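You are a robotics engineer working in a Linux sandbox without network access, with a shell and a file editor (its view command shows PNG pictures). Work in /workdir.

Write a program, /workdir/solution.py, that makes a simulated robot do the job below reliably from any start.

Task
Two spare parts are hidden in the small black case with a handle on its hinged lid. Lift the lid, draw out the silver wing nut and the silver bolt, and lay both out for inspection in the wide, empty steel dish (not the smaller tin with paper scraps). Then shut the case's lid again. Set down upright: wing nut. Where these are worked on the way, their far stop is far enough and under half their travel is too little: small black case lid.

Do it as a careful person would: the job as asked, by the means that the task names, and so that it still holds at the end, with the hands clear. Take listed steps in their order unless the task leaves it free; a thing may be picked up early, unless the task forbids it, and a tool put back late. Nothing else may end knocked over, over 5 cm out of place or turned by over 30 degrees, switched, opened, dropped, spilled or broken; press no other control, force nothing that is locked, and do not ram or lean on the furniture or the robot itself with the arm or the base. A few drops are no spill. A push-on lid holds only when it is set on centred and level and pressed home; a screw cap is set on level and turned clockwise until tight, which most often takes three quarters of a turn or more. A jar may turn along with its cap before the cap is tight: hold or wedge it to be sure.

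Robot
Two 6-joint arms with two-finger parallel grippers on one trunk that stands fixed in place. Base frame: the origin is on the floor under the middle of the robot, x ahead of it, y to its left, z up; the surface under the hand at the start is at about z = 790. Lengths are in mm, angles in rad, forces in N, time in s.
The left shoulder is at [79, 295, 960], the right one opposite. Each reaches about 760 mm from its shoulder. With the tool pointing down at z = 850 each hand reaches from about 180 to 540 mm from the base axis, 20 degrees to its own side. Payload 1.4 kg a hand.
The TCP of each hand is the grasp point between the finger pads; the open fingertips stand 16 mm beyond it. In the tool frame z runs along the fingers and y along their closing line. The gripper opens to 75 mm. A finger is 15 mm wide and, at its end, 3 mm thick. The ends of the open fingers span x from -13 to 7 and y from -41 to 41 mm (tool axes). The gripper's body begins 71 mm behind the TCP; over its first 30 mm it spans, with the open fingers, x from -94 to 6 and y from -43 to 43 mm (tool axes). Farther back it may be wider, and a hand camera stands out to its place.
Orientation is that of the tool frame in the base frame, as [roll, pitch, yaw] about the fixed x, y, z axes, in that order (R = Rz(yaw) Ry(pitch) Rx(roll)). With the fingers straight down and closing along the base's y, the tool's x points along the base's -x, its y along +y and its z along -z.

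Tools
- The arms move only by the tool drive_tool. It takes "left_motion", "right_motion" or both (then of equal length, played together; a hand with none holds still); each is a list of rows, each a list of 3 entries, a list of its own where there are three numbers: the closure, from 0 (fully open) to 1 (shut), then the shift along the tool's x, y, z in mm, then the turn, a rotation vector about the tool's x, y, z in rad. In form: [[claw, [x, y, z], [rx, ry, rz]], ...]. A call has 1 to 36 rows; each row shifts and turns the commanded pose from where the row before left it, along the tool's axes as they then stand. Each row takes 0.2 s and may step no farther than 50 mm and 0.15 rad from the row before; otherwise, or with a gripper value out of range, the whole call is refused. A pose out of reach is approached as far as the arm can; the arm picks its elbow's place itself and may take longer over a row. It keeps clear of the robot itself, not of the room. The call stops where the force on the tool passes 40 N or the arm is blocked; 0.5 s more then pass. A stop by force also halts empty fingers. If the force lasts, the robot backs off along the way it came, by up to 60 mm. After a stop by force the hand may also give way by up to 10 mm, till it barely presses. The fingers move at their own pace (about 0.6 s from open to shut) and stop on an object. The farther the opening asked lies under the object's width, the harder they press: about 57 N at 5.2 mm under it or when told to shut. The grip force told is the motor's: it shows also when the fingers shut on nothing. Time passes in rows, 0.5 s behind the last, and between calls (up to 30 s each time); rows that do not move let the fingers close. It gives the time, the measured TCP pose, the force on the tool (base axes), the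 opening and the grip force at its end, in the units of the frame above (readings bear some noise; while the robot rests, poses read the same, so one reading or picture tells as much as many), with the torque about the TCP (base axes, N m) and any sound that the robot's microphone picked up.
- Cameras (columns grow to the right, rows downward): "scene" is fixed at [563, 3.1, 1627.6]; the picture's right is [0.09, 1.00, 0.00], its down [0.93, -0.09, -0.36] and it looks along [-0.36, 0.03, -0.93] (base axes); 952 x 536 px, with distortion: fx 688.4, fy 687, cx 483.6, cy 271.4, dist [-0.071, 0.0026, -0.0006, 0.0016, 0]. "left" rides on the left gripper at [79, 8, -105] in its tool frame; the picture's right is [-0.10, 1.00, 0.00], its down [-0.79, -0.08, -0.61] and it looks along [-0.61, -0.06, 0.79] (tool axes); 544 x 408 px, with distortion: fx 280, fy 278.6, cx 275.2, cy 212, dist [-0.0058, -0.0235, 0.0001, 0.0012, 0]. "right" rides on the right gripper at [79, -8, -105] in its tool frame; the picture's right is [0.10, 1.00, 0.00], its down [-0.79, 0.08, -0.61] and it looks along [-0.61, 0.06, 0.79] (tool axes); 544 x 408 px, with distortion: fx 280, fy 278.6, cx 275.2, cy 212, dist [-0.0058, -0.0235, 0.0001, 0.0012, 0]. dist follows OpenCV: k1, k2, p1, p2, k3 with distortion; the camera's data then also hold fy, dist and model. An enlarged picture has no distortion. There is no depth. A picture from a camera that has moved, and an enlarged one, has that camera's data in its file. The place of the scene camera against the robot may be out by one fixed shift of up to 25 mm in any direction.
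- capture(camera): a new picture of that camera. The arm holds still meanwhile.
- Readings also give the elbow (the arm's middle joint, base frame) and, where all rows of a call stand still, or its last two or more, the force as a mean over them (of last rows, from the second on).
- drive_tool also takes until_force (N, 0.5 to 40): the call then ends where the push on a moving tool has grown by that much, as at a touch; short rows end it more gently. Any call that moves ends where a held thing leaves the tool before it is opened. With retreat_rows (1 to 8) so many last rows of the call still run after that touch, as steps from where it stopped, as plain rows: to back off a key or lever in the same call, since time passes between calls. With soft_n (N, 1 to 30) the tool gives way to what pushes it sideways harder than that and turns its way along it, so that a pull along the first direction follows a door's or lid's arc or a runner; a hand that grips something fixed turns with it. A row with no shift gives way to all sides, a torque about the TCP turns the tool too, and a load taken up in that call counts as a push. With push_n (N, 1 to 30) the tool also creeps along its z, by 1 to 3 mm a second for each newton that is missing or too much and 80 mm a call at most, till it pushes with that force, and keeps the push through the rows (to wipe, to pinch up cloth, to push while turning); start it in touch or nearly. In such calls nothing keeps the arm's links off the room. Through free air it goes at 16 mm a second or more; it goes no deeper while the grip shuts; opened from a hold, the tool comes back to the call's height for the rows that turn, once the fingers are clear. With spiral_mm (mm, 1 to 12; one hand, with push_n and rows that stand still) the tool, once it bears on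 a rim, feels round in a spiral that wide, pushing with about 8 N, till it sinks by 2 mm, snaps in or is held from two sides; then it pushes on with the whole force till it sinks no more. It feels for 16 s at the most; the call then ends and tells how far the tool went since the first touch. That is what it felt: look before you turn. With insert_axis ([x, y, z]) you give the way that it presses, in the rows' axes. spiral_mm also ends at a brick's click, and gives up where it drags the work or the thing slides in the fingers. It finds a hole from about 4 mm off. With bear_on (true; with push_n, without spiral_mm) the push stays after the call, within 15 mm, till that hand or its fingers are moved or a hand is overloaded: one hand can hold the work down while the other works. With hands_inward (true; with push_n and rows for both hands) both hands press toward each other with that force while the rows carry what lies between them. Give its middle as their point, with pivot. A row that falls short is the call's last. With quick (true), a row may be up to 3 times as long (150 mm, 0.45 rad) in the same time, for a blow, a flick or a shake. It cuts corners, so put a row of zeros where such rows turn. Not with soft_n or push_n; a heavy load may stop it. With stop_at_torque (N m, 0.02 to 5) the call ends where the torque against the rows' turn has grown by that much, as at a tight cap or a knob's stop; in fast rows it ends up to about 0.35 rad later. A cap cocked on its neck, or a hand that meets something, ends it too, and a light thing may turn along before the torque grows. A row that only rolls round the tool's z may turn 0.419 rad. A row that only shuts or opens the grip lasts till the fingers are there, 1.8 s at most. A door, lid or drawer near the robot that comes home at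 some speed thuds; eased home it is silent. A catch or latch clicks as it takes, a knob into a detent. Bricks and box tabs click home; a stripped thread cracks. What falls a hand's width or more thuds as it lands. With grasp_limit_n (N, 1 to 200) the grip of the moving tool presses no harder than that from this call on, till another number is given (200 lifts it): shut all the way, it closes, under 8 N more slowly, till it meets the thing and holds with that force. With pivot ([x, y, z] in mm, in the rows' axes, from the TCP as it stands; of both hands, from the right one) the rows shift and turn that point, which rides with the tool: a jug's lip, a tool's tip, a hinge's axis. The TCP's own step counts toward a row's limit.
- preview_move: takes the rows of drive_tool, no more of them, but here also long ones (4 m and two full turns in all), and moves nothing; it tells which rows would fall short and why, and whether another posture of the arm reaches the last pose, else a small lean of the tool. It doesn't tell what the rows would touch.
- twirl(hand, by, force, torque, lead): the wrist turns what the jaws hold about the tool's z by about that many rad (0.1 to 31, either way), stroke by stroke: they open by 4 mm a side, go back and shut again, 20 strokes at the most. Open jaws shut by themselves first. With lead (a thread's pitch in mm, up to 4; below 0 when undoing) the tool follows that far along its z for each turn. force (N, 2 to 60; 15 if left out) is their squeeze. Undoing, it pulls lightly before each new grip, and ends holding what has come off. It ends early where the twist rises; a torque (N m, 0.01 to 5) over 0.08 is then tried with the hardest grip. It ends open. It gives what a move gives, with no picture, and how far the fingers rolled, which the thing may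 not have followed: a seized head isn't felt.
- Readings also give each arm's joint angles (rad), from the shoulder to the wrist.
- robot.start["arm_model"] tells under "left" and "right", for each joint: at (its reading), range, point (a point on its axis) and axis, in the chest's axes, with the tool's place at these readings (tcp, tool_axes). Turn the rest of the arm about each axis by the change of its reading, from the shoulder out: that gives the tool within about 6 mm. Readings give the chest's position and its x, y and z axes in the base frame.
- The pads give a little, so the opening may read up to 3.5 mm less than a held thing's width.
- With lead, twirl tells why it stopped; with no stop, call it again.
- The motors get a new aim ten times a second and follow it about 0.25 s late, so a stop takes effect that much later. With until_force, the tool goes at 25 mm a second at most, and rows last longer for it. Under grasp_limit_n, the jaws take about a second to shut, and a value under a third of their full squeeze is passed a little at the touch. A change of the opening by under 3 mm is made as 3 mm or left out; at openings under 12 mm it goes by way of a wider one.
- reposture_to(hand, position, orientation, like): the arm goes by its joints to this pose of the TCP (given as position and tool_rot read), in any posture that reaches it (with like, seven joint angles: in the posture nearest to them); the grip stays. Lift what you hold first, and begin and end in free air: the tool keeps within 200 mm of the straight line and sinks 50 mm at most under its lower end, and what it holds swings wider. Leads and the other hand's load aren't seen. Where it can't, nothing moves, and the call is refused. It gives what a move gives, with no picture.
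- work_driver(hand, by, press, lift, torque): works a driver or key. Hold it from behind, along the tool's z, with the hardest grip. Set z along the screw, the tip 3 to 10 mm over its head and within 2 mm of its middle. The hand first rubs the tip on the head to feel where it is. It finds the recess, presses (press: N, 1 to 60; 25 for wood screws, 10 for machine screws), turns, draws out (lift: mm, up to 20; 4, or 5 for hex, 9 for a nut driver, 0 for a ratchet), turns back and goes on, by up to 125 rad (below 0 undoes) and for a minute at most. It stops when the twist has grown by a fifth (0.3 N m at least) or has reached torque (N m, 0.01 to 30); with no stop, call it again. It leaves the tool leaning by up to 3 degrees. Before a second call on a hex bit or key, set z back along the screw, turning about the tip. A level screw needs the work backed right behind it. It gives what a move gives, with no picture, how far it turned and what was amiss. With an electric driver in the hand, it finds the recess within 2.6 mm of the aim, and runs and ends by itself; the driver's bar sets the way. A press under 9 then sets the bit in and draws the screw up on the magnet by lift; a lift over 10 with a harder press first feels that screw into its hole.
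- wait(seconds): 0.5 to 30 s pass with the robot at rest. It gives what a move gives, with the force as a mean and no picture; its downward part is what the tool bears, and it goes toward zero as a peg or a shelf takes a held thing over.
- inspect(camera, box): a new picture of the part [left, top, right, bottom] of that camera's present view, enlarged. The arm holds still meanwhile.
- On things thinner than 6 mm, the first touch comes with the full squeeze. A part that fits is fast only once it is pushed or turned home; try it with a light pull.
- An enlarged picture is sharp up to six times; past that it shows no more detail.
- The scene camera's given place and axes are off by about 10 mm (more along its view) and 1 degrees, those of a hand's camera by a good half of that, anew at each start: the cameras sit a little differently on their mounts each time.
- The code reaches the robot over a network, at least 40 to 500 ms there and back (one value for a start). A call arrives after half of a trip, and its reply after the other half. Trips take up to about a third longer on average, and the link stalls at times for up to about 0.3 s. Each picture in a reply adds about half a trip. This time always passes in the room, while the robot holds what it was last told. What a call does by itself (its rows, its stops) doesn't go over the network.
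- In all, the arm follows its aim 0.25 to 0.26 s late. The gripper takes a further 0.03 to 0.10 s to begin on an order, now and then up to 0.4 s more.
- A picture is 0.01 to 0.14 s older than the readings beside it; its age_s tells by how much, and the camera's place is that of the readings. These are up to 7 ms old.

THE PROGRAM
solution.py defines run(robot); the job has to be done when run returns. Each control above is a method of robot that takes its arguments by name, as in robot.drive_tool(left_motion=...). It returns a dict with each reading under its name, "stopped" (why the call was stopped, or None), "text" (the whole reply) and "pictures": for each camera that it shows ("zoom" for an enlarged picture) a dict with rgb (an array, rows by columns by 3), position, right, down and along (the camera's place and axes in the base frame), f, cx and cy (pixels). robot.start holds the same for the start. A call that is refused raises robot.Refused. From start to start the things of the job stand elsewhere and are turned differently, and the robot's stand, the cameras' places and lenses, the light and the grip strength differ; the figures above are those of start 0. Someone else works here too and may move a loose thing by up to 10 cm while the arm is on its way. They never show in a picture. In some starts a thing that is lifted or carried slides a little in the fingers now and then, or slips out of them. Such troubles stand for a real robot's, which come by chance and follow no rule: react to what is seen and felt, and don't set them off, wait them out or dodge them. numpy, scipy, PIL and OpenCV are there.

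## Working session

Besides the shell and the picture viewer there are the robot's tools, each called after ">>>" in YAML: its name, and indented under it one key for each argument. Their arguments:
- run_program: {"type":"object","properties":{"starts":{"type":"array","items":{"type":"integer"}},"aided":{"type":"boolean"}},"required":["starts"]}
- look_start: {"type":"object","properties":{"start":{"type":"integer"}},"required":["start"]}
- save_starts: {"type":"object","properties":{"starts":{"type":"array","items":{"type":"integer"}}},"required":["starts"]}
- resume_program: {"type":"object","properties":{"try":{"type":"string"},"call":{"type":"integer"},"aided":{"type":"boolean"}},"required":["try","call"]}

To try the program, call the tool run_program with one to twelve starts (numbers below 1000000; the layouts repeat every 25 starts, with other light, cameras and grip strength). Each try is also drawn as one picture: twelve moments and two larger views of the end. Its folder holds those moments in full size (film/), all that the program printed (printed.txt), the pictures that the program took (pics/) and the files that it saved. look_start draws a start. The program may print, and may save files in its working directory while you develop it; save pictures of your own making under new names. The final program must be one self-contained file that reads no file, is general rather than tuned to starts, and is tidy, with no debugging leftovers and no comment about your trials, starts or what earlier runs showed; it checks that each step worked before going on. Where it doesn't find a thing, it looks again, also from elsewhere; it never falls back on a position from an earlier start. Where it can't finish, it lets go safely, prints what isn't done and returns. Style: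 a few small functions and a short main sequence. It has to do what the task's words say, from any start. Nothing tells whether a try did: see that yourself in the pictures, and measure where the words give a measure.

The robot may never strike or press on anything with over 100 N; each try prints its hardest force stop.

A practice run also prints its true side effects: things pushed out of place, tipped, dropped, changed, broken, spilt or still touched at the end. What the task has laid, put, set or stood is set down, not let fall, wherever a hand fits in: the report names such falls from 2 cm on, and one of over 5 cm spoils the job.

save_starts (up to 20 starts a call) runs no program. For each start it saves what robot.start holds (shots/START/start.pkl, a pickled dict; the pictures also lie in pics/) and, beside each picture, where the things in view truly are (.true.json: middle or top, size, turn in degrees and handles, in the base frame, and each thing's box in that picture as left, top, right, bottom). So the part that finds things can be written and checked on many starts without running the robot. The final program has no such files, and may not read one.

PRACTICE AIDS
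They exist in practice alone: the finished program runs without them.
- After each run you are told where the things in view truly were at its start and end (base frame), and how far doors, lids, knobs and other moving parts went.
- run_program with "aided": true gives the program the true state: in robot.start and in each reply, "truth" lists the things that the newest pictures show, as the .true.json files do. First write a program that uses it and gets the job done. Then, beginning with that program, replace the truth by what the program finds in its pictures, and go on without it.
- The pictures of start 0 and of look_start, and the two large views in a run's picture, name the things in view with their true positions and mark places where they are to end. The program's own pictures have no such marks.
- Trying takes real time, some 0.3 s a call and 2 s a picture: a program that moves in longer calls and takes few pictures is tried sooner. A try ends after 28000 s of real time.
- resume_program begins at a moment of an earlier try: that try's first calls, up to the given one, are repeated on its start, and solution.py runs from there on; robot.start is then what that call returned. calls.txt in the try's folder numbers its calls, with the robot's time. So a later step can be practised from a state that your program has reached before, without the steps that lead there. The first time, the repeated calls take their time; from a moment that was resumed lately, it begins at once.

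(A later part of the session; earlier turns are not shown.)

```bash
cd /workdir; cat src/job.py
```

```text
# ---------------------------------------------------------------- the job

PARK = {"left": tool_at((200, 450, 990)), "right": tool_at((200, -450, 990))}
PARTS = NUT, BOLT
PATIENCE = 10  # troubles after which steps are no longer tried over and over


class Lookout:
    """Moves the hands about and keeps the bench up to date with what the cameras show."""

    def __init__(self, robot):
        self.robot, self.bench = robot, Bench()
        self.arms = [Arm(robot, side) for side in PARK]
        self.left, self.load, self.first_edges, self.troubles = self.arms[0], None, None, 0

    def move(self, arm, goal, opening=None):
        points, part = hand_points(max(arm.asked, opening or 0)), None
        if self.load and self.load.arm is arm:
            part = self.load.part
            points = np.vstack([points, apply(self.load.grasp.held, part.points)])
        known = self.bench.case is not None and self.bench.dish is not None
        arm.go(*(self.bench.route(arm, goal, points, part) if known else [goal]), opening=opening)

    def park(self, but=None):
        for arm in self.arms:
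            if arm is not but and np.linalg.norm((arm.aim - PARK[arm.side])[:3, 3]) > 50:
                self.move(arm, PARK[arm.side])

    def travel(self, arm, goal, opening=None):
        """Move one hand to a pose by a free way, with the other one parked."""
        self.park(but=arm)
        self.move(arm, goal, opening)

    def scene(self):
        return View(self.robot.capture(camera="scene")["pictures"]["scene"])

    def wide_views(self):
        """Pictures of the whole bench, from ever new places."""
        if not self.load:
            self.park()
            yield self.scene()
        for arm, share in product([self.load.arm] if self.load else self.arms, (0.1, 0.9, 0.5)):
            self.travel(arm, arm.facing(np.array([330, share * arm.chain.points[0][1], TABLE + 190])))
            yield self.scene()
            yield arm.look()

    def survey(self):
        """Find the case and the dish afresh."""
        missing = {"dish"} if self.load else {"case", "dish"}
        for view in self.wide_views():
            case, dish = search_case(view), search_dish(view)
            if case:
                self.bench.update("case", level(case.frame, TABLE))
                self.bench.lid = case.lid
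                missing.discard("case")
            if dish is not None:
                self.bench.update("dish", level(dish, TABLE))
                missing.discard("dish")
            if not missing:
                break
        else:
            raise Trouble(f"the {missing.pop()} is not to be seen")
        if not self.load:
            self.park()
            edges = table_edges(view if view.tool is None else self.scene())
            self.first_edges = edges if self.first_edges is None else self.first_edges
            self.bench.free = free_spots(edges, self.bench.case, self.bench.dish)
            for arm in self.arms:
                arm.has_bearings = False

    def adopt(self, arm, holder, frame):
        """Note where a hand sees the case or the dish; its height, and at first its place, set the arm right."""
        way = (getattr(self.bench, holder) - frame)[:3, 3]
        if arm.has_bearings or np.linalg.norm(way[:2]) > 60:
            way[:2] = 0
        arm.rebase(way)
        self.bench.update(holder, shift(*way) @ frame)

    def see_case(self, arm, least=0.7, **search):
        fit = read_case(arm.look(), self.bench.case, **search)
        print('  case', arm.side, round(fit.share, 2), round(fit.lid), (fit.frame - self.bench.case)[:3, 3])
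        if fit.share < least:
            raise Trouble("the case is not where it was")
        self.adopt(arm, "case", fit.frame)
        self.bench.lid = fit.lid

    def see_dish(self, arm):
        frame, share = fit_dish(arm.look(), self.bench.dish, 48, 8 if arm.has_bearings else 20)
        print('  dish', arm.side, round(share, 2), (frame - self.bench.dish)[:3, 3])
        if share < 0.72:
            raise Trouble("the dish is not where it was")
        self.adopt(arm, "dish", frame)

    def view_case(self):
        """Look down on the whole case with the left hand, once more if it did not stand as expected."""
        arm = self.left
        for _ in range(3):
            views = [tool_at((0, 25 + 2.2 * lean, 155), -90, -18) @ turn("y", -lean) for lean in (0, 10, 20, 30, 40)]
            view = views[arm.easiest(self.bench.case @ views)]
            self.travel(arm, self.bench.case @ view, OPEN)
            self.see_case(arm, search=48, yaws=(-8, 0, 8), heights=(-20, -10, 0, 10, 20), tilt=0.04)
            if np.linalg.norm((self.bench.case @ view - arm.aim)[:3, 3]) < 20:
                break

    def look_down_on(self, point, arms=None):
        """Bring a hand camera over a point, from another side after each trouble; returns the arm."""
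        arms = sorted(arms or self.arms, key=lambda arm: np.linalg.norm(point - arm.chain.points[0]))
        for back, arm, swing in product((0, 50, 110), arms, ((0, 35, -35)[self.troubles % 3], 0)):
            place = np.r_[point[:2] - back * arm.outward(point), TABLE + 135]
            goal = arm.facing(place, 5 + back / 4) @ turn("z", swing)
            if arm.reaches(goal, room=0.08) and self.bench.clearance(apply(goal, hand_points(OPEN))) > 12:
                self.travel(arm, goal, OPEN)
                return arm
        raise Trouble(f"no hand gets over {point.round()}")

    def view_dish(self, arms=None):
        arm = self.look_down_on(self.bench.dish[:3, 3], arms)
        self.see_dish(arm)
        return arm

    def take_bearings(self, arm):
        if arm is self.left and not arm.has_bearings:
            self.view_case()
        elif not arm.has_bearings:
            self.view_dish([arm])

    def spot_part(self, arm, part, ground, reach, depth=2.0, rest=None):
        """Look closely for a part around the origin of a surface's frame; notes where it lies."""
        view, holder = arm.zoom(ground[:3, 3] + (0, 0, 8), 0.7 * reach + 26), self.bench.holder(ground)
        if holder != "table":
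            view.clear = view.clear * view.cover(self.bench.mouth(holder))
        for other, lying in self.bench.parts.items():
            for body in other.bodies if other is not part else []:
                view.hide(apply(lying.spot @ other.rests[lying.rest], body))
        spot, found, score = find_part(view, part, ground, reach, depth, rest)
        print('  part', part.name, holder, reach, rest, round(score, 2), spot[:3, 3], round(heading(spot)), found)
        if score < (0.45 if rest is None else 0.36):
            return False
        self.bench.parts[part] = Lying(spot, found)
        return True

    def see_again(self, arm, part, reach, depth=2.0):
        spot, rest = self.bench.parts.pop(part)
        if not self.spot_part(arm, part, spot, reach, depth, rest):
            raise Trouble(f"the {part.name} is not where it was")
        return self.bench.parts[part].spot

    def search_in_case(self, part):
        ys = (-30, 30) if part is NUT else (30, -30)
        return any(self.spot_part(self.left, part, self.bench.floor("case") @ shift(y=y), 32) for y in ys)

    def search_in_dish(self, arm, part):
        return self.spot_part(arm, part, self.bench.floor("dish"), 54)

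    def search_on_table(self, part):
        self.park()
        cells = np.dstack([GRID, np.full(GRID.shape[:2], TABLE)])
        taken = (self.bench.beside_case(cells) < 4) | (self.bench.from_dish_middle(cells) < RIM_RADIUS)
        for place in new_things(self.first_edges, table_edges(self.scene()), taken):
            print('  new thing', place[:3, 3])
            arm = min(self.arms, key=lambda arm: np.linalg.norm(place[:3, 3] - arm.chain.points[0]))
            self.take_bearings(arm)
            if self.spot_part(self.look_down_on(place[:3, 3], [arm]), part, place, 30, 3.0):
                return True
        return False


class Job(Lookout):
    """The steps of the job."""

    def __init__(self, robot):
        super().__init__(robot)
        self.last_holder, self.set_down = dict.fromkeys(PARTS, "case"), set()
        self.lean = 0

    # -- the lid

    def on_lid(self, point, angle, pitch, back=0.0):
        tool = tool_at(apply(lid_frame(angle), point), -90, pitch)
        return self.bench.case @ tool @ turn("y", -self.lean) @ shift(z=-back)

    def at_handle(self, angle, back=3.0):
        return self.on_lid(HANDLE, angle, -45 + 0.45 * angle, back)

    def over_handle(self, angle):
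        """Where the fingers leave the handle of the raised lid without brushing the lid."""
        return self.at_handle(angle, 68) @ shift(y=8) @ turn("x", -12)

    def view_lid(self):
        """Look at the case, choose how far the hand leans along the lid to reach all of its arc, and tell its angle."""
        self.view_case()
        leans, arcs = (15, 22, 30, 8, 0, 38), []
        for self.lean in leans:
            arcs.append([self.at_handle(0, 50), self.at_handle(82), self.over_handle(82), self.on_lid(LID_EDGE, 100, -20, 42)])
        self.lean = leans[self.left.easiest(arcs)]
        return self.bench.lid

    def lead_handle(self, angles):
        """Lead the handle along its arc between half shut fingers: a pinch would drag the light case along."""
        self.left.go(*[self.at_handle(angle) for angle in angles], step=8)

    def raise_by_handle(self):
        arm = self.left
        self.travel(arm, self.at_handle(0, 50), 34)
        self.see_case(arm, least=0.85)
        if self.bench.lid > 10:
            return
        arm.approach(self.at_handle(0, 18), self.at_handle(0))
        self.see_case(arm, least=0.8, heights=[0], lids=[[0]])
        if np.linalg.norm((self.at_handle(0) - arm.tool)[:3, 3]) > 14:
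            raise Trouble("the fingers are not round the middle of the handle")
        arm.go(opening=16)
        self.lead_handle(range(5, 60, 5))
        self.see_case(arm, lids=[range(38, 66, 4)])
        top = next((a for a in range(82, 70, -2) if arm.reaches(self.at_handle(a), self.over_handle(a))), 70)
        self.lead_handle(np.linspace(60, top, 6))
        arm.go(opening=22)
        arm.go(self.at_handle(top, 15), self.over_handle(top), step=12)
        self.bench.lid = top - 5

    def lower_by_handle(self):
        arm, angle = self.left, self.bench.lid
        self.travel(arm, self.over_handle(angle), 26)
        arm.go(self.at_handle(angle, 20), self.at_handle(angle), step=12)
        arm.go(opening=16)
        self.lead_handle(np.r_[np.arange(angle, 22, -5), 19, 17, np.arange(15, -2, -0.5)])
        arm.go(opening=34)
        arm.go(self.at_handle(0, 50), step=15)
        self.bench.lid = 0

    def swing_by_edge(self, goal):
        """Straddle the raised lid's free edge and lead it to an angle."""
        arm = self.left
        self.travel(arm, self.on_lid(LID_EDGE, self.bench.lid, -20, 42), 46)
        self.see_case(arm)
        angle = self.bench.lid
        if angle < 40:
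            return
        lead = shift(y=14 if goal > angle else -16)
        arm.go(self.on_lid(LID_EDGE, angle, -20), step=15)
        arm.go(self.on_lid(LID_EDGE, goal, -20) @ lead, step=8)
        arm.go(self.on_lid(LID_EDGE, goal, -20), self.on_lid(LID_EDGE, goal, -20, 42), step=12)
        self.bench.lid = goal

    def open_lid(self):
        for _ in range(3):
            if self.view_lid() > 95:
                return
            if self.bench.lid < 20:
                self.raise_by_handle()
            self.swing_by_edge(100)
        raise Trouble("the lid does not stay open")

    def shut_lid(self):
        for _ in range(5):
            if self.view_lid() < 5:
                return
            if self.bench.lid > 84:
                self.swing_by_edge(75)
            else:
                self.lower_by_handle()
        raise Trouble("the lid does not shut")

    # -- the parts

    def locate(self, part):
        """Look for a part in the case, in the dish and on the table, first where it was last."""
        self.set_down.discard(part)
        for holder in sorted(("table", "dish", "case"), key=lambda holder: holder != self.last_holder[part]):
            if holder == "case":
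                self.open_lid()
                found = self.search_in_case(part)
                for other in PARTS:
                    if other is not part and other not in self.bench.parts and self.last_holder[other] == "case":
                        self.search_in_case(other)
            else:
                found = self.search_in_dish(self.view_dish(), part) if holder == "dish" else self.search_on_table(part)
            if found:
                return
        raise Trouble(f"the {part.name} is not to be seen")

    def see_holder(self, arm, holder):
        if holder == "case":
            self.see_case(arm, lids=[[self.bench.lid], [0]])
        if holder == "dish":
            self.see_dish(arm)

    def straddle(self, arm, part, grasp):
        """From just above a part, lower the open fingers to both sides of it until they are seen well placed."""
        hold, spot = grasp.hold, self.see_again(arm, part, 8)
        for _ in range(4):
            goal, height = spot @ grasp.tool, 0.0
            arm.settle(above(goal, LOW))
            if hold.rise:
                arm.sink(goal, (18, 12, 6, 0))
            else:
                arm.touch_down(goal)
                height = min(apply(inv(spot), arm.fingertips())[:, 2].min(), 12)
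            print('  touch', round(height, 1), 'reading', (inv(goal) @ arm.tool)[:3, 3])
            spot = spot @ shift(z=height)
            if self.spot_part(arm, part, spot, 8 + min(abs(height), 10), 0.7, self.bench.parts[part].rest):
                spot = self.bench.parts[part].spot
            along = (inv(spot @ grasp.tool) @ arm.tool)[0, 3]
            across = apply(inv(arm.tool) @ spot, hold.point)[1]
            print('  miss', round(along, 1), round(across, 1))
            if abs(along) < hold.slack and abs(across) < (hold.opening - hold.width) / 2:
                return
            arm.go(above(arm.aim, LOW + 16), step=12)
        raise Trouble(f"the fingers do not get round the {part.name}")

    def pick(self, move):
        arm, part, grasp = move[:3]
        spot = self.bench.parts[part].spot
        self.last_holder[part] = self.bench.holder(spot)
        self.travel(arm, hover(spot @ grasp.tool), grasp.hold.opening)
        self.see_holder(arm, self.last_holder[part])
        goal = self.see_again(arm, part, 24, 3.0) @ grasp.tool
        if self.bench.clearance(apply(goal, hand_points(grasp.hold.opening)), part) < -4:
            raise Trouble(f"the {part.name} has been moved")
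        arm.approach(hover(goal), above(goal, LOW + 12), above(goal, LOW))
        self.straddle(arm, part, grasp)
        if not grasp.hold.rise:
            arm.ease()
        arm.go(opening=0)
        print('  grip', arm.opening)
        del self.bench.parts[part]
        if not max(0.4, grasp.hold.width - 5) < arm.opening < grasp.hold.width + 4:
            arm.go(opening=grasp.hold.opening)
            raise Trouble(f"the fingers did not shut on the {part.name}")
        self.load = move
        arm.go(above(arm.aim, LOW + 10), hover(arm.aim), step=12)
        print('  lifted', arm.opening)

    def carry(self):
        """Bring the held part over the place where it is to be set down, and note that place."""
        arm, part, grasp, rest, planned = self.load
        for place in (planned, None, None):
            self.bench.parts.pop(part, None)
            place = (place or self.bench.gain(arm, part, grasp, rest) or self.bench.relay(self.arms, arm, part, grasp, rest)
                     or self.bench.any_place(arm, part, grasp, rest))
            if not place:
                raise Trouble(f"there is no place for the {part.name}")
            self.travel(arm, hover(place.spot @ setting_down(part, grasp, place.rest)))
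            self.bench.parts[part] = place
            self.see_holder(arm, self.bench.holder(place.spot))
            if apart(self.bench.parts[part].spot, place.spot) < 25:
                break
            for other in PARTS:
                if other is not part and self.laid_out(other):
                    self.search_in_dish(arm, other)

    def place(self):
        arm, part, grasp = self.load[:3]
        self.carry()
        spot, rest = self.bench.parts.pop(part)
        goal = spot @ setting_down(part, grasp, rest)
        arm.approach(above(goal, LOW + 12), above(goal, LOW))
        height = arm.touch_down(goal)
        print('  touched', round(height, 1), (inv(goal) @ arm.tool)[:3, 3], arm.opening)
        if height > 20 or arm.opening < 0.4:
            raise Trouble(f"the {part.name} did not come down on its place")
        self.release()
        self.last_holder[part] = self.bench.holder(spot)
        if not self.spot_part(arm, part, spot, 18, 3.0):
            raise Trouble(f"the {part.name} is not where it was set down")
        self.set_down.add(part)

    def release(self):
        """Ease the push on the part that has been set down, open the fingers and raise them."""
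        arm, grasp = self.load.arm, self.load.grasp
        arm.ease()
        arm.go(opening=max(grasp.hold.opening, 27))
        self.load = None
        arm.go(above(arm.aim, LOW), hover(arm.aim), step=12)

    def laid_out(self, part):
        lying = self.bench.parts.get(part)
        return bool(lying) and lying.rest == UPRIGHT and self.bench.holder(lying.spot) == "dish"

    def lay_out(self, part):
        """Bring a part into the dish; one that has fallen in is taken up and set down properly."""
        for _ in range(9):
            if self.load:
                self.place()
            if part not in self.bench.parts:
                self.locate(part)
            if self.laid_out(part) and part in self.set_down:
                return
            if self.bench.holder(self.bench.parts[part].spot) == "case" and self.bench.lid < 95:
                self.open_lid()
            move = self.bench.next_move(self.arms, part)
            if not move and self.laid_out(part):
                return
            if not move:
                del self.bench.parts[part]
                raise Trouble(f"no hand can take the {part.name} where it lies")
            print('grasp', part.name, move.arm.side, move.grasp.hold.point, np.degrees(Rot.from_matrix(move.grasp.tool[:3, :3]).as_euler('xyz')), move.place.spot[:2, 3], move.place.rest)
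            if move.arm.has_bearings:
                self.pick(move)
            else:
                self.take_bearings(move.arm)
        raise Trouble(f"the {part.name} does not get into the dish")

    def review(self):
        """Look once more at what lies in the dish."""
        arm = self.view_dish()
        for part in filter(self.laid_out, PARTS):
            if not self.spot_part(arm, part, self.bench.parts.pop(part).spot, 14):
                self.search_in_dish(arm, part)

    # -- when something goes wrong

    def recover(self):
        """Draw the hands clear, note a lost part and look at the bench afresh."""
        self.load = self.load and self.load._replace(place=None)
        if self.load and self.load.arm.opening < 0.4:
            self.last_holder[self.load.part] = self.bench.holder(self.load.arm.tool)
            self.bench.parts.pop(self.load.part, None)
            self.load = None
        for arm in self.arms:
            with suppress(Trouble):
                if arm.aim[2, 3] < CARRY:
                    arm.go(hover(arm.aim), step=12)
                elif arm.aim[2, 3] < TABLE + 135 and not self.load:
                    arm.go(arm.aim @ shift(z=-50), opening=max(arm.asked, 26), step=15)
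        self.survey()

    def let_go(self):
        """Lower a part that is still held until it rests on whatever is under it, and leave it there."""
        arm = self.load.arm
        free = arm.lag()[2, 3]
        while arm.lag()[2, 3] > free - 10 and arm.aim[2, 3] > TABLE - 30:
            arm.go(above(arm.aim, -8))
        self.release()

    def persist(self, step, *arguments):
        """Do a step, recovering and trying again after each trouble; tells whether it got done."""
        for attempt in range(5 if self.troubles < PATIENCE else 2):
            try:
                if attempt:
                    self.recover()
                step(*arguments)
                return True
            except (Trouble, self.robot.Refused) as trouble:
                print(f"Trouble: {trouble}.")
                self.troubles += 1
        if self.load and step != self.let_go:
            self.persist(self.let_go)
        return False

    def undone(self):
        missing = [f"the {part.name} is not laid out in the dish" for part in PARTS if not self.laid_out(part)]
        return missing + ["the lid is not shut"] * bool(self.bench.lid > 5)


def run(robot):
    job = Job(robot)
    if job.persist(job.survey):
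        for _ in range(3):
            for part in (NUT, BOLT, NUT):
                job.persist(job.lay_out, part)
            job.persist(job.shut_lid)
            job.persist(job.review)
            if not job.undone() or job.troubles >= PATIENCE:
                break
    job.persist(job.park)
    print("Not done: " + "; ".join(job.undone()) + "." if job.undone() else "Done.")
```

```bash
cd /workdir; cat src/case.py src/dish.py src/table.py src/parts.py
```

```text
# ---------------------------------------------------------------- the case

# Case frame: origin in the middle of its foot, x toward the hinge, z up.
HINGE = np.array([41.0, 0.0, 36.0])
HANDLE = np.array([0.0, 0.0, 78.0])
LID_EDGE = np.array([-41.0, 0.0, 41.0])
CASE_FLOOR = 4.0
CaseFit = namedtuple("CaseFit", "evidence share frame lid")


def rounded_block(half_x, half_y, low, high, corner, low_edge, high_edge):
    """Points on a block with rounded corners and edges."""
    points = []
    for z, edge, up in ((low, low_edge, 1), (high, high_edge, -1)):
        for b in np.linspace(0, np.pi / 2, 4):
            radius = corner - edge * (1 - np.sin(b))
            for a in np.radians(np.arange(7.5, 360, 15)):
                points.append([np.sign(np.cos(a)) * (half_x - corner) + radius * np.cos(a),
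                               np.sign(np.sin(a)) * (half_y - corner) + radius * np.sin(a),
                               z + up * edge * (1 - np.cos(b))])
    return np.array(points)


def block(xs, ys, zs):
    return np.array([[x, y, z] for x in xs for y in ys for z in zs], float)


BASE = rounded_block(40.1, 69.8, 0, 35, 5, 2, 0)
LID = rounded_block(40.7, 70.6, 36.6, 47.6, 4.8, 2.8, 3.5)
BARS = [block((-4, 4), ys, zs) for ys, zs in (((-40, 40), (72, 82)), ((-40, -30), (46, 80)), ((30, 40), (46, 80)))]


def lid_frame(angle):
    return shift(*HINGE) @ turn("y", angle) @ shift(*-HINGE)


def case_outline(view, frame, angle):
    """Sharp outline points of base and lid, each in its own frame, and their normals in the picture."""
    lid = frame @ lid_frame(angle)
    in_front = apply(inv(lid), view.camera[:3, 3])[2] > 42
    handle = np.max([view.cover(apply(lid, bar)) for bar in BARS], axis=0) * in_front
    found = []
    for own, body, other in ((frame, BASE, view.cover(apply(lid, LID), 1)), (lid, LID, view.cover(apply(frame, BASE)))):
        points, normals = outline(view, apply(own, body), 3.0)
        free = sample((handle | other).astype(np.float32), view.project(points) + 1.5 * normals) < 0.01
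        points = apply(inv(own), points)
        in_gap = (angle > 20) & (np.hypot(*(points - HINGE)[:, ::2].T) < 9) & (np.abs(points[:, 1]) < 64)
        free &= (points[:, 2] > 12) & ~in_gap
        found.append((points[free], normals[free]))
    return found[0][0], found[1][0], np.vstack([found[0][1], found[1][1]])


def dark_area(view, frame, angle):
    """Pixels that are darker than the table inside the case's silhouette, less those that are not."""
    grey, seen = view.from_above(frame, *[np.arange(-160, 161, 8.0)] * 2)
    table = np.percentile(grey[seen], 70) if seen.any() else 255
    inside = view.cover(apply(frame, BASE)) | view.cover(apply(frame @ lid_frame(angle), LID))
    dark = np.clip((0.62 - view.grey / table) / 0.15, -1, 1)
    return (dark * inside * view.clear).sum()


def fit_case(view, frame, angles, search, yaws, tilt):
    """Pose of the case and angle of its lid near a guess, and the share of its outline that fits."""
    mm = view.scale(frame[:3, 3])
    moves = np.mgrid[-search:search + 1:4, -search:search + 1:4, 0:1].reshape(3, -1).T
    tries = []
    for angle, yaw in product(angles, yaws):
        turned = frame @ turn("z", yaw)
        base, lid, normals = case_outline(view, turned, angle)
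        points = np.vstack([base, apply(lid_frame(angle), lid)])[::3]
        score = step_score(view, view.project(apply(turned, points + moves[:, None])), normals[::3], max(3, 4 * mm))
        tries.append((score.max(), turned @ shift(*moves[score.argmax()]), angle))
    _, frame, angle = max(tries, key=lambda t: t[0])

    def edges(v):
        base, lid, normals = case_outline(view, frame @ twist(v), angle + v[6])
        return (lambda u: apply(frame @ twist(u), np.vstack([base, apply(lid_frame(angle + u[6]), lid)]))), normals

    reaches = [max(2, round(r * mm)) for r in (9, 7, 5, 3, 2, 1, 1)]
    v, share = fit_edges(view, edges, [9, 9, 7, tilt, tilt, 0.06, 5 if len(angles) > 1 else 0.3], reaches)
    frame, angle = frame @ twist(v), angle + v[6]
    base, lid, _ = case_outline(view, frame, angle)
    length = sample(view.clear, view.project(apply(frame, np.vstack([base, apply(lid_frame(angle), lid)])))).sum()
    return CaseFit((share - 0.6) * length + dark_area(view, frame, angle) / 150, share, frame, angle)


def read_case(view, frame, search=24, yaws=(0,), heights=(-7, 0, 7), tilt=0.02, lids=([0], range(42, 96, 4), [100])):
    """The best fit of the case with its lid in one of several ranges: shut, ajar or at its stop."""
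    return max((fit_case(view, frame @ shift(z=height), angles, search, yaws, tilt)
                for height, angles in product(heights, lids)), key=lambda fit: fit.evidence)


def search_case(view):
    """The case anywhere on the table, or None."""
    xs, ys = np.arange(200, 700, 2.0), np.arange(-450, 500, 2.0)
    grey, seen = view.from_above(np.eye(4), xs, ys, TABLE + 40)
    dark = (seen & (grey < 0.55 * np.percentile(grey[seen], 65))).astype(np.uint8)
    dark = cv2.morphologyEx(cv2.morphologyEx(dark, cv2.MORPH_CLOSE, np.ones((5, 5))), cv2.MORPH_OPEN, np.ones((7, 7)))
    fits = []
    for blob in cv2.findContours(dark, cv2.RETR_EXTERNAL, cv2.CHAIN_APPROX_NONE)[0]:
        if 5000 < 4 * cv2.contourArea(blob) < 32000:
            (j, i), _, _ = cv2.minAreaRect(blob)
            guess = shift(xs[0] + 2 * i, ys[0] + 2 * j, TABLE)
            fit = max((fit_case(view, guess @ shift(z=height), [lid], 48, range(-48, 49, 8), 0.04)
                       for height, lid in product((-20, 0, 20), (0, 66, 74, 82, 100))), key=lambda fit: fit.evidence)
            if fit.share > 0.85 and sample(view.clear, view.project(apply(fit.frame, BASE))).mean() > 0.9:
                fits.append(fit)
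    return max(fits, key=lambda fit: fit.share, default=None)
# ---------------------------------------------------------------- the dish

# Dish frame: origin in the middle of its foot, z up.
RIM_RADIUS, RIM_HEIGHT = 74.0, 41.0
FLOOR_RADIUS, DISH_FLOOR = 63.5, 14.0


def dish_lines(view, frame):
    """Visible points on the dish's rim and round its floor, in its own frame, and their normals in the picture."""
    gap = 5 * view.scale(frame[:3, 3])
    rim, floor = (along_line(view, apply(frame, circle(*c)), gap)
                  for c in ((RIM_RADIUS, RIM_HEIGHT), (FLOOR_RADIUS, DISH_FLOOR)))
    inside = np.linalg.norm(view.on_plane(view.project(floor[0]), frame, RIM_HEIGHT)[:, :2], axis=1) < RIM_RADIUS - 3
    return apply(inv(frame), np.vstack([rim[0], floor[0][inside]])), np.vstack([rim[1], floor[1][inside]])


def find_ridges(view, pixels, normals, reach):
    """How far along each normal the picture changes most, and how clearly."""
    steps = np.arange(-reach - 4, reach + 4.01, 0.5)
    lines = pixels[:, None] + steps[:, None] * normals[:, None]
    side = normals[:, None, ::-1] * [1, -1]
    profile = np.log(sum(sample(view.grey, lines + k * side) for k in (-1, 0, 1)) / 3 + 20)
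    change = np.abs(gaussian_filter1d(profile, 1.2, axis=1, order=1, mode="nearest")) * (sample(view.clear, lines) > 0.99)
    change = gaussian_filter1d(change, 3.0, axis=1, mode="nearest")
    k = 8 + (change * np.exp(-0.5 * (steps / (reach + 1)) ** 2))[:, 8:-8].argmax(axis=1)
    return steps[k], np.clip(change[np.arange(len(k)), k] / 0.02 - 0.3, 0, 1)


def fit_dish(view, frame, search=30.0, depth=6.0):
    """Pose of the dish near a guess, and the share of its lines that lie on edges."""
    mm = view.scale(frame[:3, 3])
    field = edge_field(view, 0.7 * mm, 2 * mm)
    for reach in (search, 12):
        points, normals = dish_lines(view, frame)
        moves = np.mgrid[-reach:reach + 1:3, -reach:reach + 1:3, -depth:depth + 1:depth].reshape(3, -1).T
        score = agreement(field, view.project(apply(frame, points + moves[:, None])), normals).sum(1)
        frame = frame @ shift(*moves[score.argmax()])

    def edges(v):
        points, normals = dish_lines(view, frame @ twist(np.r_[v, 0]))
        return (lambda u: apply(frame @ twist(np.r_[u, 0]), points)), normals

    reaches = [max(2, round(r * mm)) for r in (5, 4, 3, 2, 2)]
    v, _ = fit_edges(view, edges, [6, 6, depth, 0.04, 0.04], reaches, find_ridges)
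    frame = frame @ twist(np.r_[v, 0])
    points, normals = dish_lines(view, frame)
    pixels = view.project(apply(frame, points))
    seen = sample(view.clear, pixels) > 0.99
    hits = agreement(edge_field(view, 0.5 * mm, mm), pixels, normals)[seen] > 0.4
    return frame, hits.sum() / max(seen.sum(), 60)


def search_dish(view):
    """The dish anywhere on the table, or None."""
    middle = shift(420, 0, TABLE)
    mm = view.scale(middle[:3, 3])
    field = edge_field(view, 0.7 * mm, 3 * mm)
    points, normals = dish_lines(view, middle)
    spots = np.mgrid[-160:201:5, -400:401:5, 0:1].reshape(3, -1).T
    scores = agreement(field, view.project(apply(middle, points + spots[:, None])), normals).sum(1)
    fits = []
    for _ in range(4):
        best = spots[scores.argmax()]
        fits.append(fit_dish(view, middle @ shift(*best), 24, 25))
        scores[np.linalg.norm(spots - best, axis=1) < 60] = -np.inf
    frame, share = max(fits, key=lambda fit: fit[1])
    return frame if share > 0.7 else None
# ---------------------------------------------------------------- the table

GRID = np.mgrid[160:720:2, -520:520:2].transpose(1, 2, 0).astype(float)


def table_edges(view):
    """How steeply the brightness changes at each cell of the table; unseen cells count as edges."""
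    grey, seen = view.from_above(np.eye(4), GRID[:, 0, 0], GRID[0, :, 1], TABLE)
    return np.where(seen, np.hypot(*np.gradient(cv2.GaussianBlur(np.log(grey + 20), (0, 0), 1.0))), 1.0)


def free_spots(edges, case, dish):
    """Plain places on the table beside the case and the dish, no nearer to the robot than these stand."""
    room = 2 * cv2.distanceTransform((edges < 0.045).astype(np.uint8), cv2.DIST_L2, 5)
    (case_x, case_y), (dish_x, dish_y) = case[:2, 3], dish[:2, 3]
    low = min(case_x - 40, dish_x - FLOOR_RADIUS) + 25, min(dish_y, case_y - 190)
    high = max(case_x, dish_x) + 40, max(dish_y, case_y + 190)
    good = (room > 34) & ((GRID > low) & (GRID < high)).all(-1)
    return GRID[::10, ::10][good[::10, ::10]]


def new_things(before, edges, taken):
    """Places on the table, but for the cells that are taken, where edges have appeared; the clearest first."""
    fresh = np.clip(edges - cv2.dilate(before, np.ones((3, 3))) - 0.03, 0, 0.08) * ~taken * (edges < 1)
    mass, places = cv2.GaussianBlur(fresh, (0, 0), 5), []
    while mass.max() > 0.002 and len(places) < 4:
        x, y = GRID[np.unravel_index(mass.argmax(), mass.shape)]
        mass[np.linalg.norm(GRID - (x, y), axis=-1) < 40] = 0
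        places.append(shift(x, y, TABLE))
    return places
# ---------------------------------------------------------------- the two parts

# Where the fingers shut on a lying part: at a point, closing along y after a turn by yaw, with their
# tips on the floor or `rise` mm above it; `slack` is how far they may miss the point along the pads.
Hold = namedtuple("Hold", "point yaw rise width opening slack cost")


class Part:
    """A spare part: convex bodies and lines in its own frame, and the ways in which it can lie.

    The frame's origin is under its middle as it stands, x runs along its length and z up.
    """

    def __init__(self, name, bodies, faces, rests, holds, thread=None):
        self.name, self.bodies, self.faces, self.points = name, bodies, faces, np.vstack(bodies)
        self.rests, self.holds, self.thread = rests, holds, thread

    def lines(self, view, frame):
        """Points on its visible edges, in its own frame, and their normals in the picture."""
        gap = 1.5 * view.scale(frame[:3, 3])
        hulls = [cv2.convexHull(view.project(apply(frame, body)).astype(np.float32)) for body in self.bodies]
        found = []
        for body, hull in zip(self.bodies, hulls):
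            points, normals = outline(view, apply(frame, body), gap)
            free = [all(cv2.pointPolygonTest(other, tuple(p), False) < 0 for other in hulls if other is not hull)
                    for p in view.project(points)]
            found.append((points[free], normals[free]))
        eye = apply(inv(frame), view.camera[:3, 3])
        for ring, facing in self.faces:
            if facing * eye[2] > 0.3 * np.linalg.norm(eye):
                found.append(along_line(view, apply(frame, ring), gap * 0.7))
        points, normals = (np.vstack(column) for column in zip(*found))
        return apply(inv(frame), points), normals


def wing(side):
    shape = [(6, 4.5), (13, 9), (17, 13), (18.4, 15.8), (18, 18), (15.5, 19), (12.5, 17.6), (5.3, 9.5)]
    return np.array([[side * x, y, z] for x, z in shape for y in (-1.3, 1.3)])


def lying_rod(radius, ends, corners):
    """A rod along x that lies, head and tip, on a level surface."""
    rod = np.vstack([circle(radius, end, corners)[:, [2, 0, 1]] for end in ends])
    return apply(shift(z=6.8) @ turn("y", -3.5), rod)


UPRIGHT = 0
ON_ONE_WING = shift(z=9) @ turn("y", 50) @ shift(z=-5)
ON_SIDE = [shift(z=6.7) @ turn("x", -98) @ turn("z", roll) @ shift(z=-5) for roll in (-10, 10)]
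SIDE_HOLDS = [Hold((0, 9, 5), 90, 0, 37, 52, 4, 0), Hold((0, 1.5, 5), 0, 0, 13, 30, 3.5, 1)]
NUT = Part("wing nut", [np.vstack([circle(7.5, 0, 20), circle(6, 9.5, 20)]), wing(1), wing(-1)],
           [(circle(3.7, 9.5), 1), (circle(5.9, 9.5), 1), (circle(3.7, 0), -1), (circle(7.4, 0), -1)],
           [np.eye(4), ON_ONE_WING] + ON_SIDE,
           [[Hold((0, 0, 5), 0, 0, 13, 30, 3.5, 0)] + [Hold((x, 0, 14), 0, 9, 2.6, 15, 4, 2) for x in (-14, 14)],
            [Hold((-2, 0, 24), 0, 19, 2.6, 18, 5, 0)], SIDE_HOLDS, SIDE_HOLDS])
BOLT = Part("bolt", [lying_rod(4.7, (-28.4, 21.6), 20), lying_rod(9.6, (21.6, 28.2), 6)], [], [np.eye(4)],
            [[Hold((3, 0, 6), 0, 0, 10, 27, 9, 0), Hold((-10, 0, 6), 0, 0, 10, 27, 8, 1.2),
              Hold((0, 0, 6), 90, 0, 56, 72, 3.5, 2.5)]],
            thread=apply(shift(z=6.8) @ turn("y", -3.5), [[x, 0, 0] for x in np.linspace(-26, 19, 24)]))


def part_scores(view, fields, part, frame, moves):
    """How well a part matches the picture at a pose, after each of several moves in the base frame."""
    def match(field, points, normals):
        pixels = view.project(apply(moves @ frame, points))
        return agreement(field, pixels, normals).sum(-1) / np.maximum(sample(view.clear, pixels).sum(-1), 0.75 * len(points))

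    score = match(fields[0], *part.lines(view, frame))
    if part.thread is None:
        return score
    line = view.project(apply(frame, part.thread))
    way = np.tile((line[-1] - line[0]) / np.linalg.norm(line[-1] - line[0]), (len(line), 1))
    return 0.7 * score + 0.3 * match(fields[1], part.thread, way)


def find_part(view, part, ground, reach, depth=2.0, rest=None):
    """The part's best match on a level surface around the origin of `ground`: pose, way of lying, score.

    With a way of lying given, `ground` is about where and how the part is expected.
    """
    mm = view.scale(ground[:3, 3])
    thread = edge_field(view, 0.1 * mm, mm, 0.05)
    coarse, fine = ([edge_field(view, blur * mm, spread * mm), thread] for blur, spread in ((0.6, 1.0), (0.5, 0.3)))
    grid = np.mgrid[-reach:reach + 1:2, -reach:reach + 1:2, 0:1].reshape(3, -1).T
    moves = twists(np.c_[grid @ ground[:3, :3].T, 0 * grid])
    ways = product(range(len(part.rests)), range(0, 360, 10)) if rest is None else product([rest], range(-24, 25, 8))
    tries = []
    for rest, yaw in ways:
        scores = part_scores(view, coarse, part, ground @ turn("z", yaw) @ part.rests[rest], moves)
        tries.append((scores.max(), moves[scores.argmax()] @ ground @ turn("z", yaw), rest))
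    fits = []
    for _, spot, rest in sorted(tries, key=lambda t: -t[0])[:8]:
        sight = spot[:3, 3] - view.camera[:3, 3]
        sight = inv(spot)[:3, :3] @ sight / abs(sight @ spot[:3, 2])

        def moved(rows):
            return spot @ twists(np.c_[rows[:, :2], 0 * rows[:, :3], rows[:, 2]] + np.outer(rows[:, 3], np.r_[sight, 0, 0, 0]))

        def score(rows):
            return part_scores(view, fine, part, spot @ part.rests[rest], moved(rows) @ inv(spot)) - 0.01 * (rows[:, 3] / depth) ** 2

        v, best = climb(score, np.zeros(4), [1, 1, 0.05, depth])
        fits.append((best, moved(v[None])[0], rest))
    best, spot, rest = max(fits, key=lambda f: f[0])
    return spot, rest, best
```

```bash
cd /workdir; cat src/plan.py; cat dev/spy.py dev/hook.py dev/build.sh
```

```text
# ---------------------------------------------------------------- what is known, and planning with it

CARRY = TABLE + 64.0  # fingertips at this height pass over the walls of case and dish
LOW = 25.0  # and at this height above their grip they pass over a part
LEANS = (-32, -22, -5, 5, 15, 25, 32)  # degrees; the camera's side of the hand sinks as they grow
MOST_LEAN, MOST_TILT = 41, 26  # of the hand over a floor, and of a nut that is to settle upright
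Lying = namedtuple("Lying", "spot rest")
Grasp = namedtuple("Grasp", "tool held hold")
Move = namedtuple("Move", "arm part grasp rest place")


def hand_points(opening):
    """Points all over fingers, gripper body and hand camera, in the tool frame."""
    points = [block(np.linspace(-94, 6, 9), np.linspace(-45, 45, 7), (-71, -100, -130)),
              block((60, 82, 104), (-22, 0, 22), (-90, -112, -134))]
    for z in np.arange(TIP, -70, -6.0):
        back = np.interp(-z, [-16, -12.5, 24.5, 60], [-3.5, -8.5, -40.7, -70])
        outer = opening / 2 + np.interp(-z, [-16, 12.5, 44.5, 71], [2.5, 7.8, 21, 30])
        points.append(block(np.linspace(back, 6.5, int(3 - back / 8)), (-outer, outer), [z]))
    return np.vstack(points)


def hover(tool):
    """The pose above, with the fingertips at carrying height."""
    low = above(tool, LOW)
    return shift(z=CARRY - apply(low, (0, 0, TIP))[2]) @ low


def gripping(hold, yaw, lean, roll=0, aside=0):
    """A leaning tool with the middle of its pads at a hold, in the frame of the part's spot."""
    tool = turn("z", yaw) @ turn("x", roll) @ tool_at((0, 0, 0), 0, -lean)
    tool = shift(z=hold.rise - apply(tool, FINGER[3:6] * (1, 0, 1))[:, 2].min()) @ tool
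    middle = apply(tool, (-1, 0, 0))
    middle += tool[:3, 2] * (hold.point[2] - middle[2]) / tool[2, 2]
    return shift(*hold.point[:2]) @ turn("z", hold.yaw) @ shift(-middle[0], aside - middle[1]) @ tool


@lru_cache(maxsize=None)
def grasp_choices(part, rest, hold):
    """Ways to take a part by one of its holds, each with a cost."""
    choices = []
    for yaw, lean in product((0, 180), LEANS):
        held = inv(gripping(hold, yaw, lean)) @ part.rests[rest]
        for roll, aside in product((0, -4, 4, -8, 8, -14, 14), (0, -3, 3, -5.5, 5.5)):
            cost = hold.cost + ((lean - 8) / 20) ** 2 + abs(roll) / 30 + (aside / 5.5) ** 2
            choices.append((Grasp(gripping(hold, yaw, lean, roll, aside), held, hold), cost))
    return choices


def setting_down(part, grasp, rest):
    """The tool in the frame of the spot where it lets a part go, or None if it cannot lean that far."""
    tool = part.rests[rest] @ inv(grasp.held)
    lean = np.degrees(np.arctan2(-tool[2, 0], -tool[2, 2]))
    tilt = np.clip(lean, LEANS[0], MOST_LEAN) - lean
    if abs(tilt) > MOST_TILT or abs(tool[2, 1]) > 0.3:
        return None
    tool = pose(rotation=Rot.from_rotvec(np.radians(-tilt) * tool[:3, 1]).as_matrix()) @ tool
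    return shift(z=-apply(tool @ grasp.held, part.points)[:, 2].min()) @ tool


def gap_to_box(points, middle, half):
    beyond = np.abs(points - middle) - half
    return np.linalg.norm(np.maximum(beyond, 0), axis=-1) + np.minimum(beyond.max(axis=-1), 0)


class Bench:
    """Where the case, its lid, the dish, the parts and free places on the table were last seen."""

    def __init__(self):
        self.case, self.lid, self.dish, self.parts, self.free = None, 0.0, None, {}, []

    def beside_case(self, points):
        return gap_to_box(apply(inv(self.case), points)[..., :2], 0, (38.5, 68.5))

    def from_dish_middle(self, points):
        return np.linalg.norm(apply(inv(self.dish), points)[..., :2], axis=-1)

    def holder(self, spot):
        """What a thing at this spot lies in or on."""
        if self.beside_case(spot[:3, 3]) < 0:
            return "case"
        return "dish" if self.from_dish_middle(spot[:3, 3]) < FLOOR_RADIUS + 3 else "table"

    def floor(self, holder):
        return self.case @ shift(z=CASE_FLOOR) if holder == "case" else self.dish @ shift(z=DISH_FLOOR)

    def mouth(self, holder):
        """The rim through which the floor of the case or the dish is seen."""
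        if holder == "case":
            return apply(self.case, block((-37.5, 37.5), (-67.5, 67.5), [35]))
        return apply(self.dish, circle(RIM_RADIUS - 3, RIM_HEIGHT))

    def update(self, holder, frame):
        """Note a new pose of the case or the dish; what lies in it goes along."""
        for part, (spot, rest) in self.parts.items():
            if self.holder(spot) == holder:
                self.parts[part] = Lying(frame @ inv(getattr(self, holder)) @ spot, rest)
        setattr(self, holder, frame)

    def clearance(self, points, but=None):
        """Least distance of each set of points from case, lid, dish and all parts but one."""
        in_lid = apply(inv(self.case @ lid_frame(self.lid)), points)
        case_z, dish_z = (apply(inv(frame), points)[..., 2] for frame in (self.case, self.dish))
        wall = np.interp(dish_z, [DISH_FLOOR, RIM_HEIGHT], [FLOOR_RADIUS + 2, RIM_RADIUS - 2])
        gaps = [np.maximum(np.abs(self.beside_case(points)) - 1.5, case_z - 36),
                gap_to_box(in_lid, (0, 0, 42), (41, 71, 6)), gap_to_box(in_lid, (0, 0, 64), (4, 40, 18)),
                np.maximum(np.abs(self.from_dish_middle(points) - wall) - 3, dish_z - RIM_HEIGHT - 1)]
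        for part, (spot, rest) in self.parts.items():
            if part is not but:
                local = apply(inv(spot @ part.rests[rest]), points)
                gaps += [gap_to_box(local, (body.min(0) + body.max(0)) / 2, np.ptp(body, axis=0) / 2)
                         for body in part.bodies]
        return np.min(gaps, axis=(0, -1))

    def route(self, arm, goal, points, but=None):
        """A way to a pose that the arm can follow and on which these points touch nothing."""
        ends = np.array([arm.aim, goal])
        need = min(10, self.clearance(apply(ends, points), but).min() - 1)
        middle = ends[:, :3, 3].mean(0)
        neutral = arm.facing(middle)
        for height, back, turning in product((0, 110, 170, 220), (0, 50, 110), (False, True)):
            via = [shift(*-back * arm.outward(T[:3, 3]), max(0, TABLE + height - T[2, 3])) @ T for T in ends]
            if turning:
                via.insert(1, shift(*(via[0] + via[1])[:3, 3] / 2 - middle) @ neutral)
            way = np.array(through([arm.aim] + via + [goal], 12))
            if arm.reaches(*way[2:]) and self.clearance(apply(way, points), but).min() > need:
                return [T for T, before in zip(via + [goal], [arm.aim] + via) if apart(T, before) > 0.1] or [goal]
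        raise Trouble(f"there is no free way for the {arm.side} arm to {goal[:3, 3].round()}")

    def comfort(self, arm, tools, opening, part, least):
        """How much room the arm has at each tool pose and above it; minus infinity where it has too little."""
        gaps = self.clearance(apply(tools, hand_points(opening)), part)
        comfort, good = np.full(len(tools), -np.inf), gaps > least
        if good.any():
            room = arm.chain.room(tools[good], bent=True)
            hovers = [hover(T) for T in tools[good][room > 0.08]]
            room[room > 0.08] = np.minimum(room[room > 0.08], arm.chain.room(hovers, bent=True) if hovers else 0)
            merit = np.minimum(np.where(gaps < 1, 2 * gaps - 4, gaps / 3 - 0.3)[good], np.minimum(room / 0.08 - 1, 2))
            comfort[good] = np.where(room > 0.08, merit, -np.inf)
        return comfort

    def places(self, arm, part, grasp, holder, rest):
        """Places in the dish or on the table where the arm can set a part down, the best first."""
        tool = setting_down(part, grasp, rest)
        if holder == "dish":
            spots = [self.floor("dish") @ shift(x, y) for x, y in product(range(-33, 34, 11), repeat=2)
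                     if 20 < np.hypot(x, y) < 35]
        else:
            spots = [T for T in (shift(x, y, TABLE) for x, y in self.free) if self.holder(T) == "table"]
        if tool is None or not spots:
            return []
        spots = np.array([spot @ turn("z", yaw) for spot, yaw in product(spots, range(0, 360, 20))])
        room = self.clearance(apply(spots @ part.rests[rest], part.points), part)
        good = room > (12 if holder == "dish" else 24)
        spots, room, tools = spots[good], room[good], spots[good] @ tool
        if not good.any():
            return []
        comfort = self.comfort(arm, tools, max(grasp.hold.opening, 27), part, 3)
        turning = np.array([np.linalg.norm(rotvec(T[:3, :3] @ arm.facing(T[:3, 3])[:3, :3].T)) for T in tools])
        cost = 0.3 * turning + self.from_dish_middle(spots[:, :3, 3]) / 300 - comfort - np.minimum(room, 45) / 30
        return [Lying(spots[i], rest) for i in np.argsort(cost) if np.isfinite(cost[i])]

    def hidden(self, points, eyes):
        """For each place of a camera, the share of these points that lie behind the wall of the case."""
        points, eyes = apply(inv(self.case), points)[None], apply(inv(self.case), eyes)[:, None]
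        crossing = points + (eyes - points) * (36 - points[..., 2:]) / (eyes - points)[..., 2:]
        return ((np.abs(crossing[..., :2]) > (37, 67)).any(-1) & (np.abs(points[..., :2]) < (38, 68)).all(-1)).mean(-1)

    def grasps(self, arms, part, lying):
        """Arms and grasps that can take a part from where it lies, the easiest of each kind, with their costs."""
        best = {}
        for arm, hold in product(arms, part.holds[lying.rest]):
            grasps, costs = zip(*grasp_choices(part, lying.rest, hold))
            tools = np.array([lying.spot @ grasp.tool for grasp in grasps])
            hidden = self.hidden(apply(lying.spot @ part.rests[lying.rest], part.points),
                                 (tools @ arm.mount)[:, :3, 3] + (0, 0, LOW))
            for cost, grasp in zip(costs + 1.5 * hidden - self.comfort(arm, tools, hold.opening, part, -2), grasps):
                kind = arm, grasp.held.tobytes()
                if cost < best.get(kind, [np.inf])[0]:
                    best[kind] = cost, arm, grasp
        return sorted(best.values(), key=lambda option: option[0])

    def gain(self, arm, part, grasp, rest):
        """A place that brings a held part on: upright in the dish, or upright at least."""
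        holders = ["dish"] if rest == UPRIGHT else ["dish", "table"]
        return next((place for holder in holders for place in self.places(arm, part, grasp, holder, UPRIGHT)), None)

    def relay(self, arms, arm, part, grasp, rest):
        """A place on the table from which a new grasp brings a held part on."""
        tried = []
        for place in self.places(arm, part, grasp, "table", rest):
            if len(tried) < 10 and all(apart(place.spot, spot) > 75 for spot in tried):
                tried.append(place.spot)
                if self.direct_move(self.grasps(arms, part, place), part, rest):
                    return place
        return None

    def any_place(self, arm, part, grasp, rest):
        return next(iter(self.places(arm, part, grasp, "table", rest)), None)

    def direct_move(self, options, part, rest):
        for cost, arm, grasp in options:
            place = cost < options[0][0] + (1.5 if rest == UPRIGHT else 4) and self.gain(arm, part, grasp, rest)
            if place:
                return Move(arm, part, grasp, rest, place)
        return None

    def next_move(self, arms, part):
        """A move that brings a part on, at once or by way of the table; None if there is none."""
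        rest, options = self.parts[part].rest, self.grasps(arms, part, self.parts[part])
        kinds = {}
        for _, arm, grasp in options:
            kinds.setdefault((arm, grasp.hold, grasp.held[:3, 1].round().astype(int).tobytes()), (arm, grasp))
        relays = (Move(arm, part, grasp, rest, find(arm, part, grasp, rest))
                  for find in (partial(self.relay, arms), self.any_place) for arm, grasp in kinds.values())
        return self.direct_move(options, part, rest) or next((move for move in relays if move.place), None)
_find=find_part
def find_part(view,part,ground,reach,depth=2.0,rest=None):
    out=_find(view,part,ground,reach,depth,rest)
    with open('finds.pkl','ab') as f: pickle.dump(dict(call=SPY[0].n,clear=np.packbits(view.clear>.5),part=part.name,ground=ground,reach=reach,depth=depth,rest=rest,out=out),f)
    return out
_read=read_case
def read_case(view,frame,**k):
    out=_read(view,frame,**k)
    with open('reads.pkl','ab') as f: pickle.dump(dict(call=SPY[0].n,frame=frame,k={a:[list(x) for x in b] if a=='lids' else b for a,b in k.items()},out=tuple(out)),f)
    return out
SPY=[]
_run=run
def run(robot):
    spy=Spy(robot); SPY.append(spy)
    def wrap(name):
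        f=getattr(Job,name)
        def g(s,*a,**k):
            spy.tag=name+' '+' '.join(x.name for x in a if isinstance(x,Part))+' '.join(x.part.name for x in a if isinstance(x,Move)); print('>',spy.tag,'call',spy.n); t=time.process_time()
            try: return f(s,*a,**k)
            finally:
                if 'handle' in name or 'swing' in name: print('   lidtruth',spy.truth.get('small black case lid',{}).get('now'),spy.truth.get('small black case',{}).get('centre'))
                if name in('pick','place'): print('   truth',[(n,x['centre'],x.get('yaw'),x.get('tilt'),x.get('foot_top_z')) for n,x in spy.truth.items() if n in('wing nut','bolt')])
        setattr(Job,name,g)
    for n in 'survey raise_by_handle lower_by_handle swing_by_edge pick place view_case view_dish locate review'.split(): wrap(n)
    import sys,traceback
    out=sys.stdout; sys.stdout=open('log.txt','w',buffering=1)
    try: _run(spy)
    except Exception: traceback.print_exc(file=sys.stdout)
    print('cpu',round(time.process_time())); sys.stdout=out
    print(''.join([l for l in open('log.txt') if 'Trouble:' in l or 'Error' in l or 'heard' in l or 'cpu' in l or 'one' in l[:8]]))

# ---- development hooks
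import pickle, time
np.set_printoptions(precision=1, suppress=True, linewidth=170)
class Spy:
    def __init__(s, robot):
        s.robot=robot; s.start=robot.start; s.Refused=robot.Refused; s.truth={}; s.n=0; s.keep(robot.start); s.tag=''
    def keep(s, r):
        s.last=r
        for x in r.get('truth') or []: s.truth[x['name']]=x
    def __getattr__(s, k):
        f=getattr(s.robot,k)
        def g(**kw):
            r=f(**kw); s.n+=1; s.keep(r)
            if r.get('stopped') and 'as much as was asked' not in r['stopped']: print('   [call %d stopped: %s]'%(s.n,r['stopped']))
            if 'heard' in r['text']: print('   [call %d %s]'%(s.n,r['text'][r['text'].index('heard'):][:60].strip()))
            if k in('capture','inspect') and kw['camera']=='scene': record(s,'scene',list(r['pictures'].values())[0])
            return r
        return g
def record(spy,cam,pic,**kw):
    with open('shots.pkl','ab') as f: pickle.dump(dict(cam=cam,pic=pic,truth=dict(spy.truth),call=spy.n,tag=spy.tag,**kw),f)
_view=Arm.view
def _v(s,picture):
    record(s.robot,s.side,picture,tool=s.tool,aim=s.aim,opening=s.opening,mount=s.mount)
    return _view(s,picture)
Arm.view=_v
def show(T): return '%s rot %s'%(T[:3,3],np.degrees(rotvec(T[:3,:3])))
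_go=Arm.go
def _g(s,*a,**k):
    _go(s,*a,**k); d=(s.aim-s.tool)[:3,3]; r=np.degrees(np.linalg.norm(rotvec(s.aim[:3,:3].T@s.tool[:3,:3])))
    if np.linalg.norm(d)>17 or r>5: print('   [call %d LAG %s %s rot %.1f at %s q %s]'%(s.robot.n,s.side,d,r,s.tool[:3,3],s.robot.last[s.side+'_joint angles']))
Arm.go=_g
#!/bin/bash
# build.sh [probe]: with no argument the final file; 'spy' the final file with recording
cd /workdir
parts=""; for f in head motion vision fingers arm case dish table parts plan job; do [ -f src/$f.py ] && parts="$parts src/$f.py"; done
python3 - "$1" $parts <<'PY'
import sys
s="\n\n\n".join(open(f).read().strip("\n") for f in sys.argv[2:])+"\n"
if sys.argv[1]: s+=open('dev/hook.py').read()+open('dev/%s.py'%sys.argv[1]).read()
open('solution.py','w').write(s); compile(s,'solution.py','exec'); print(len(s.splitlines()),'lines')
PY
```

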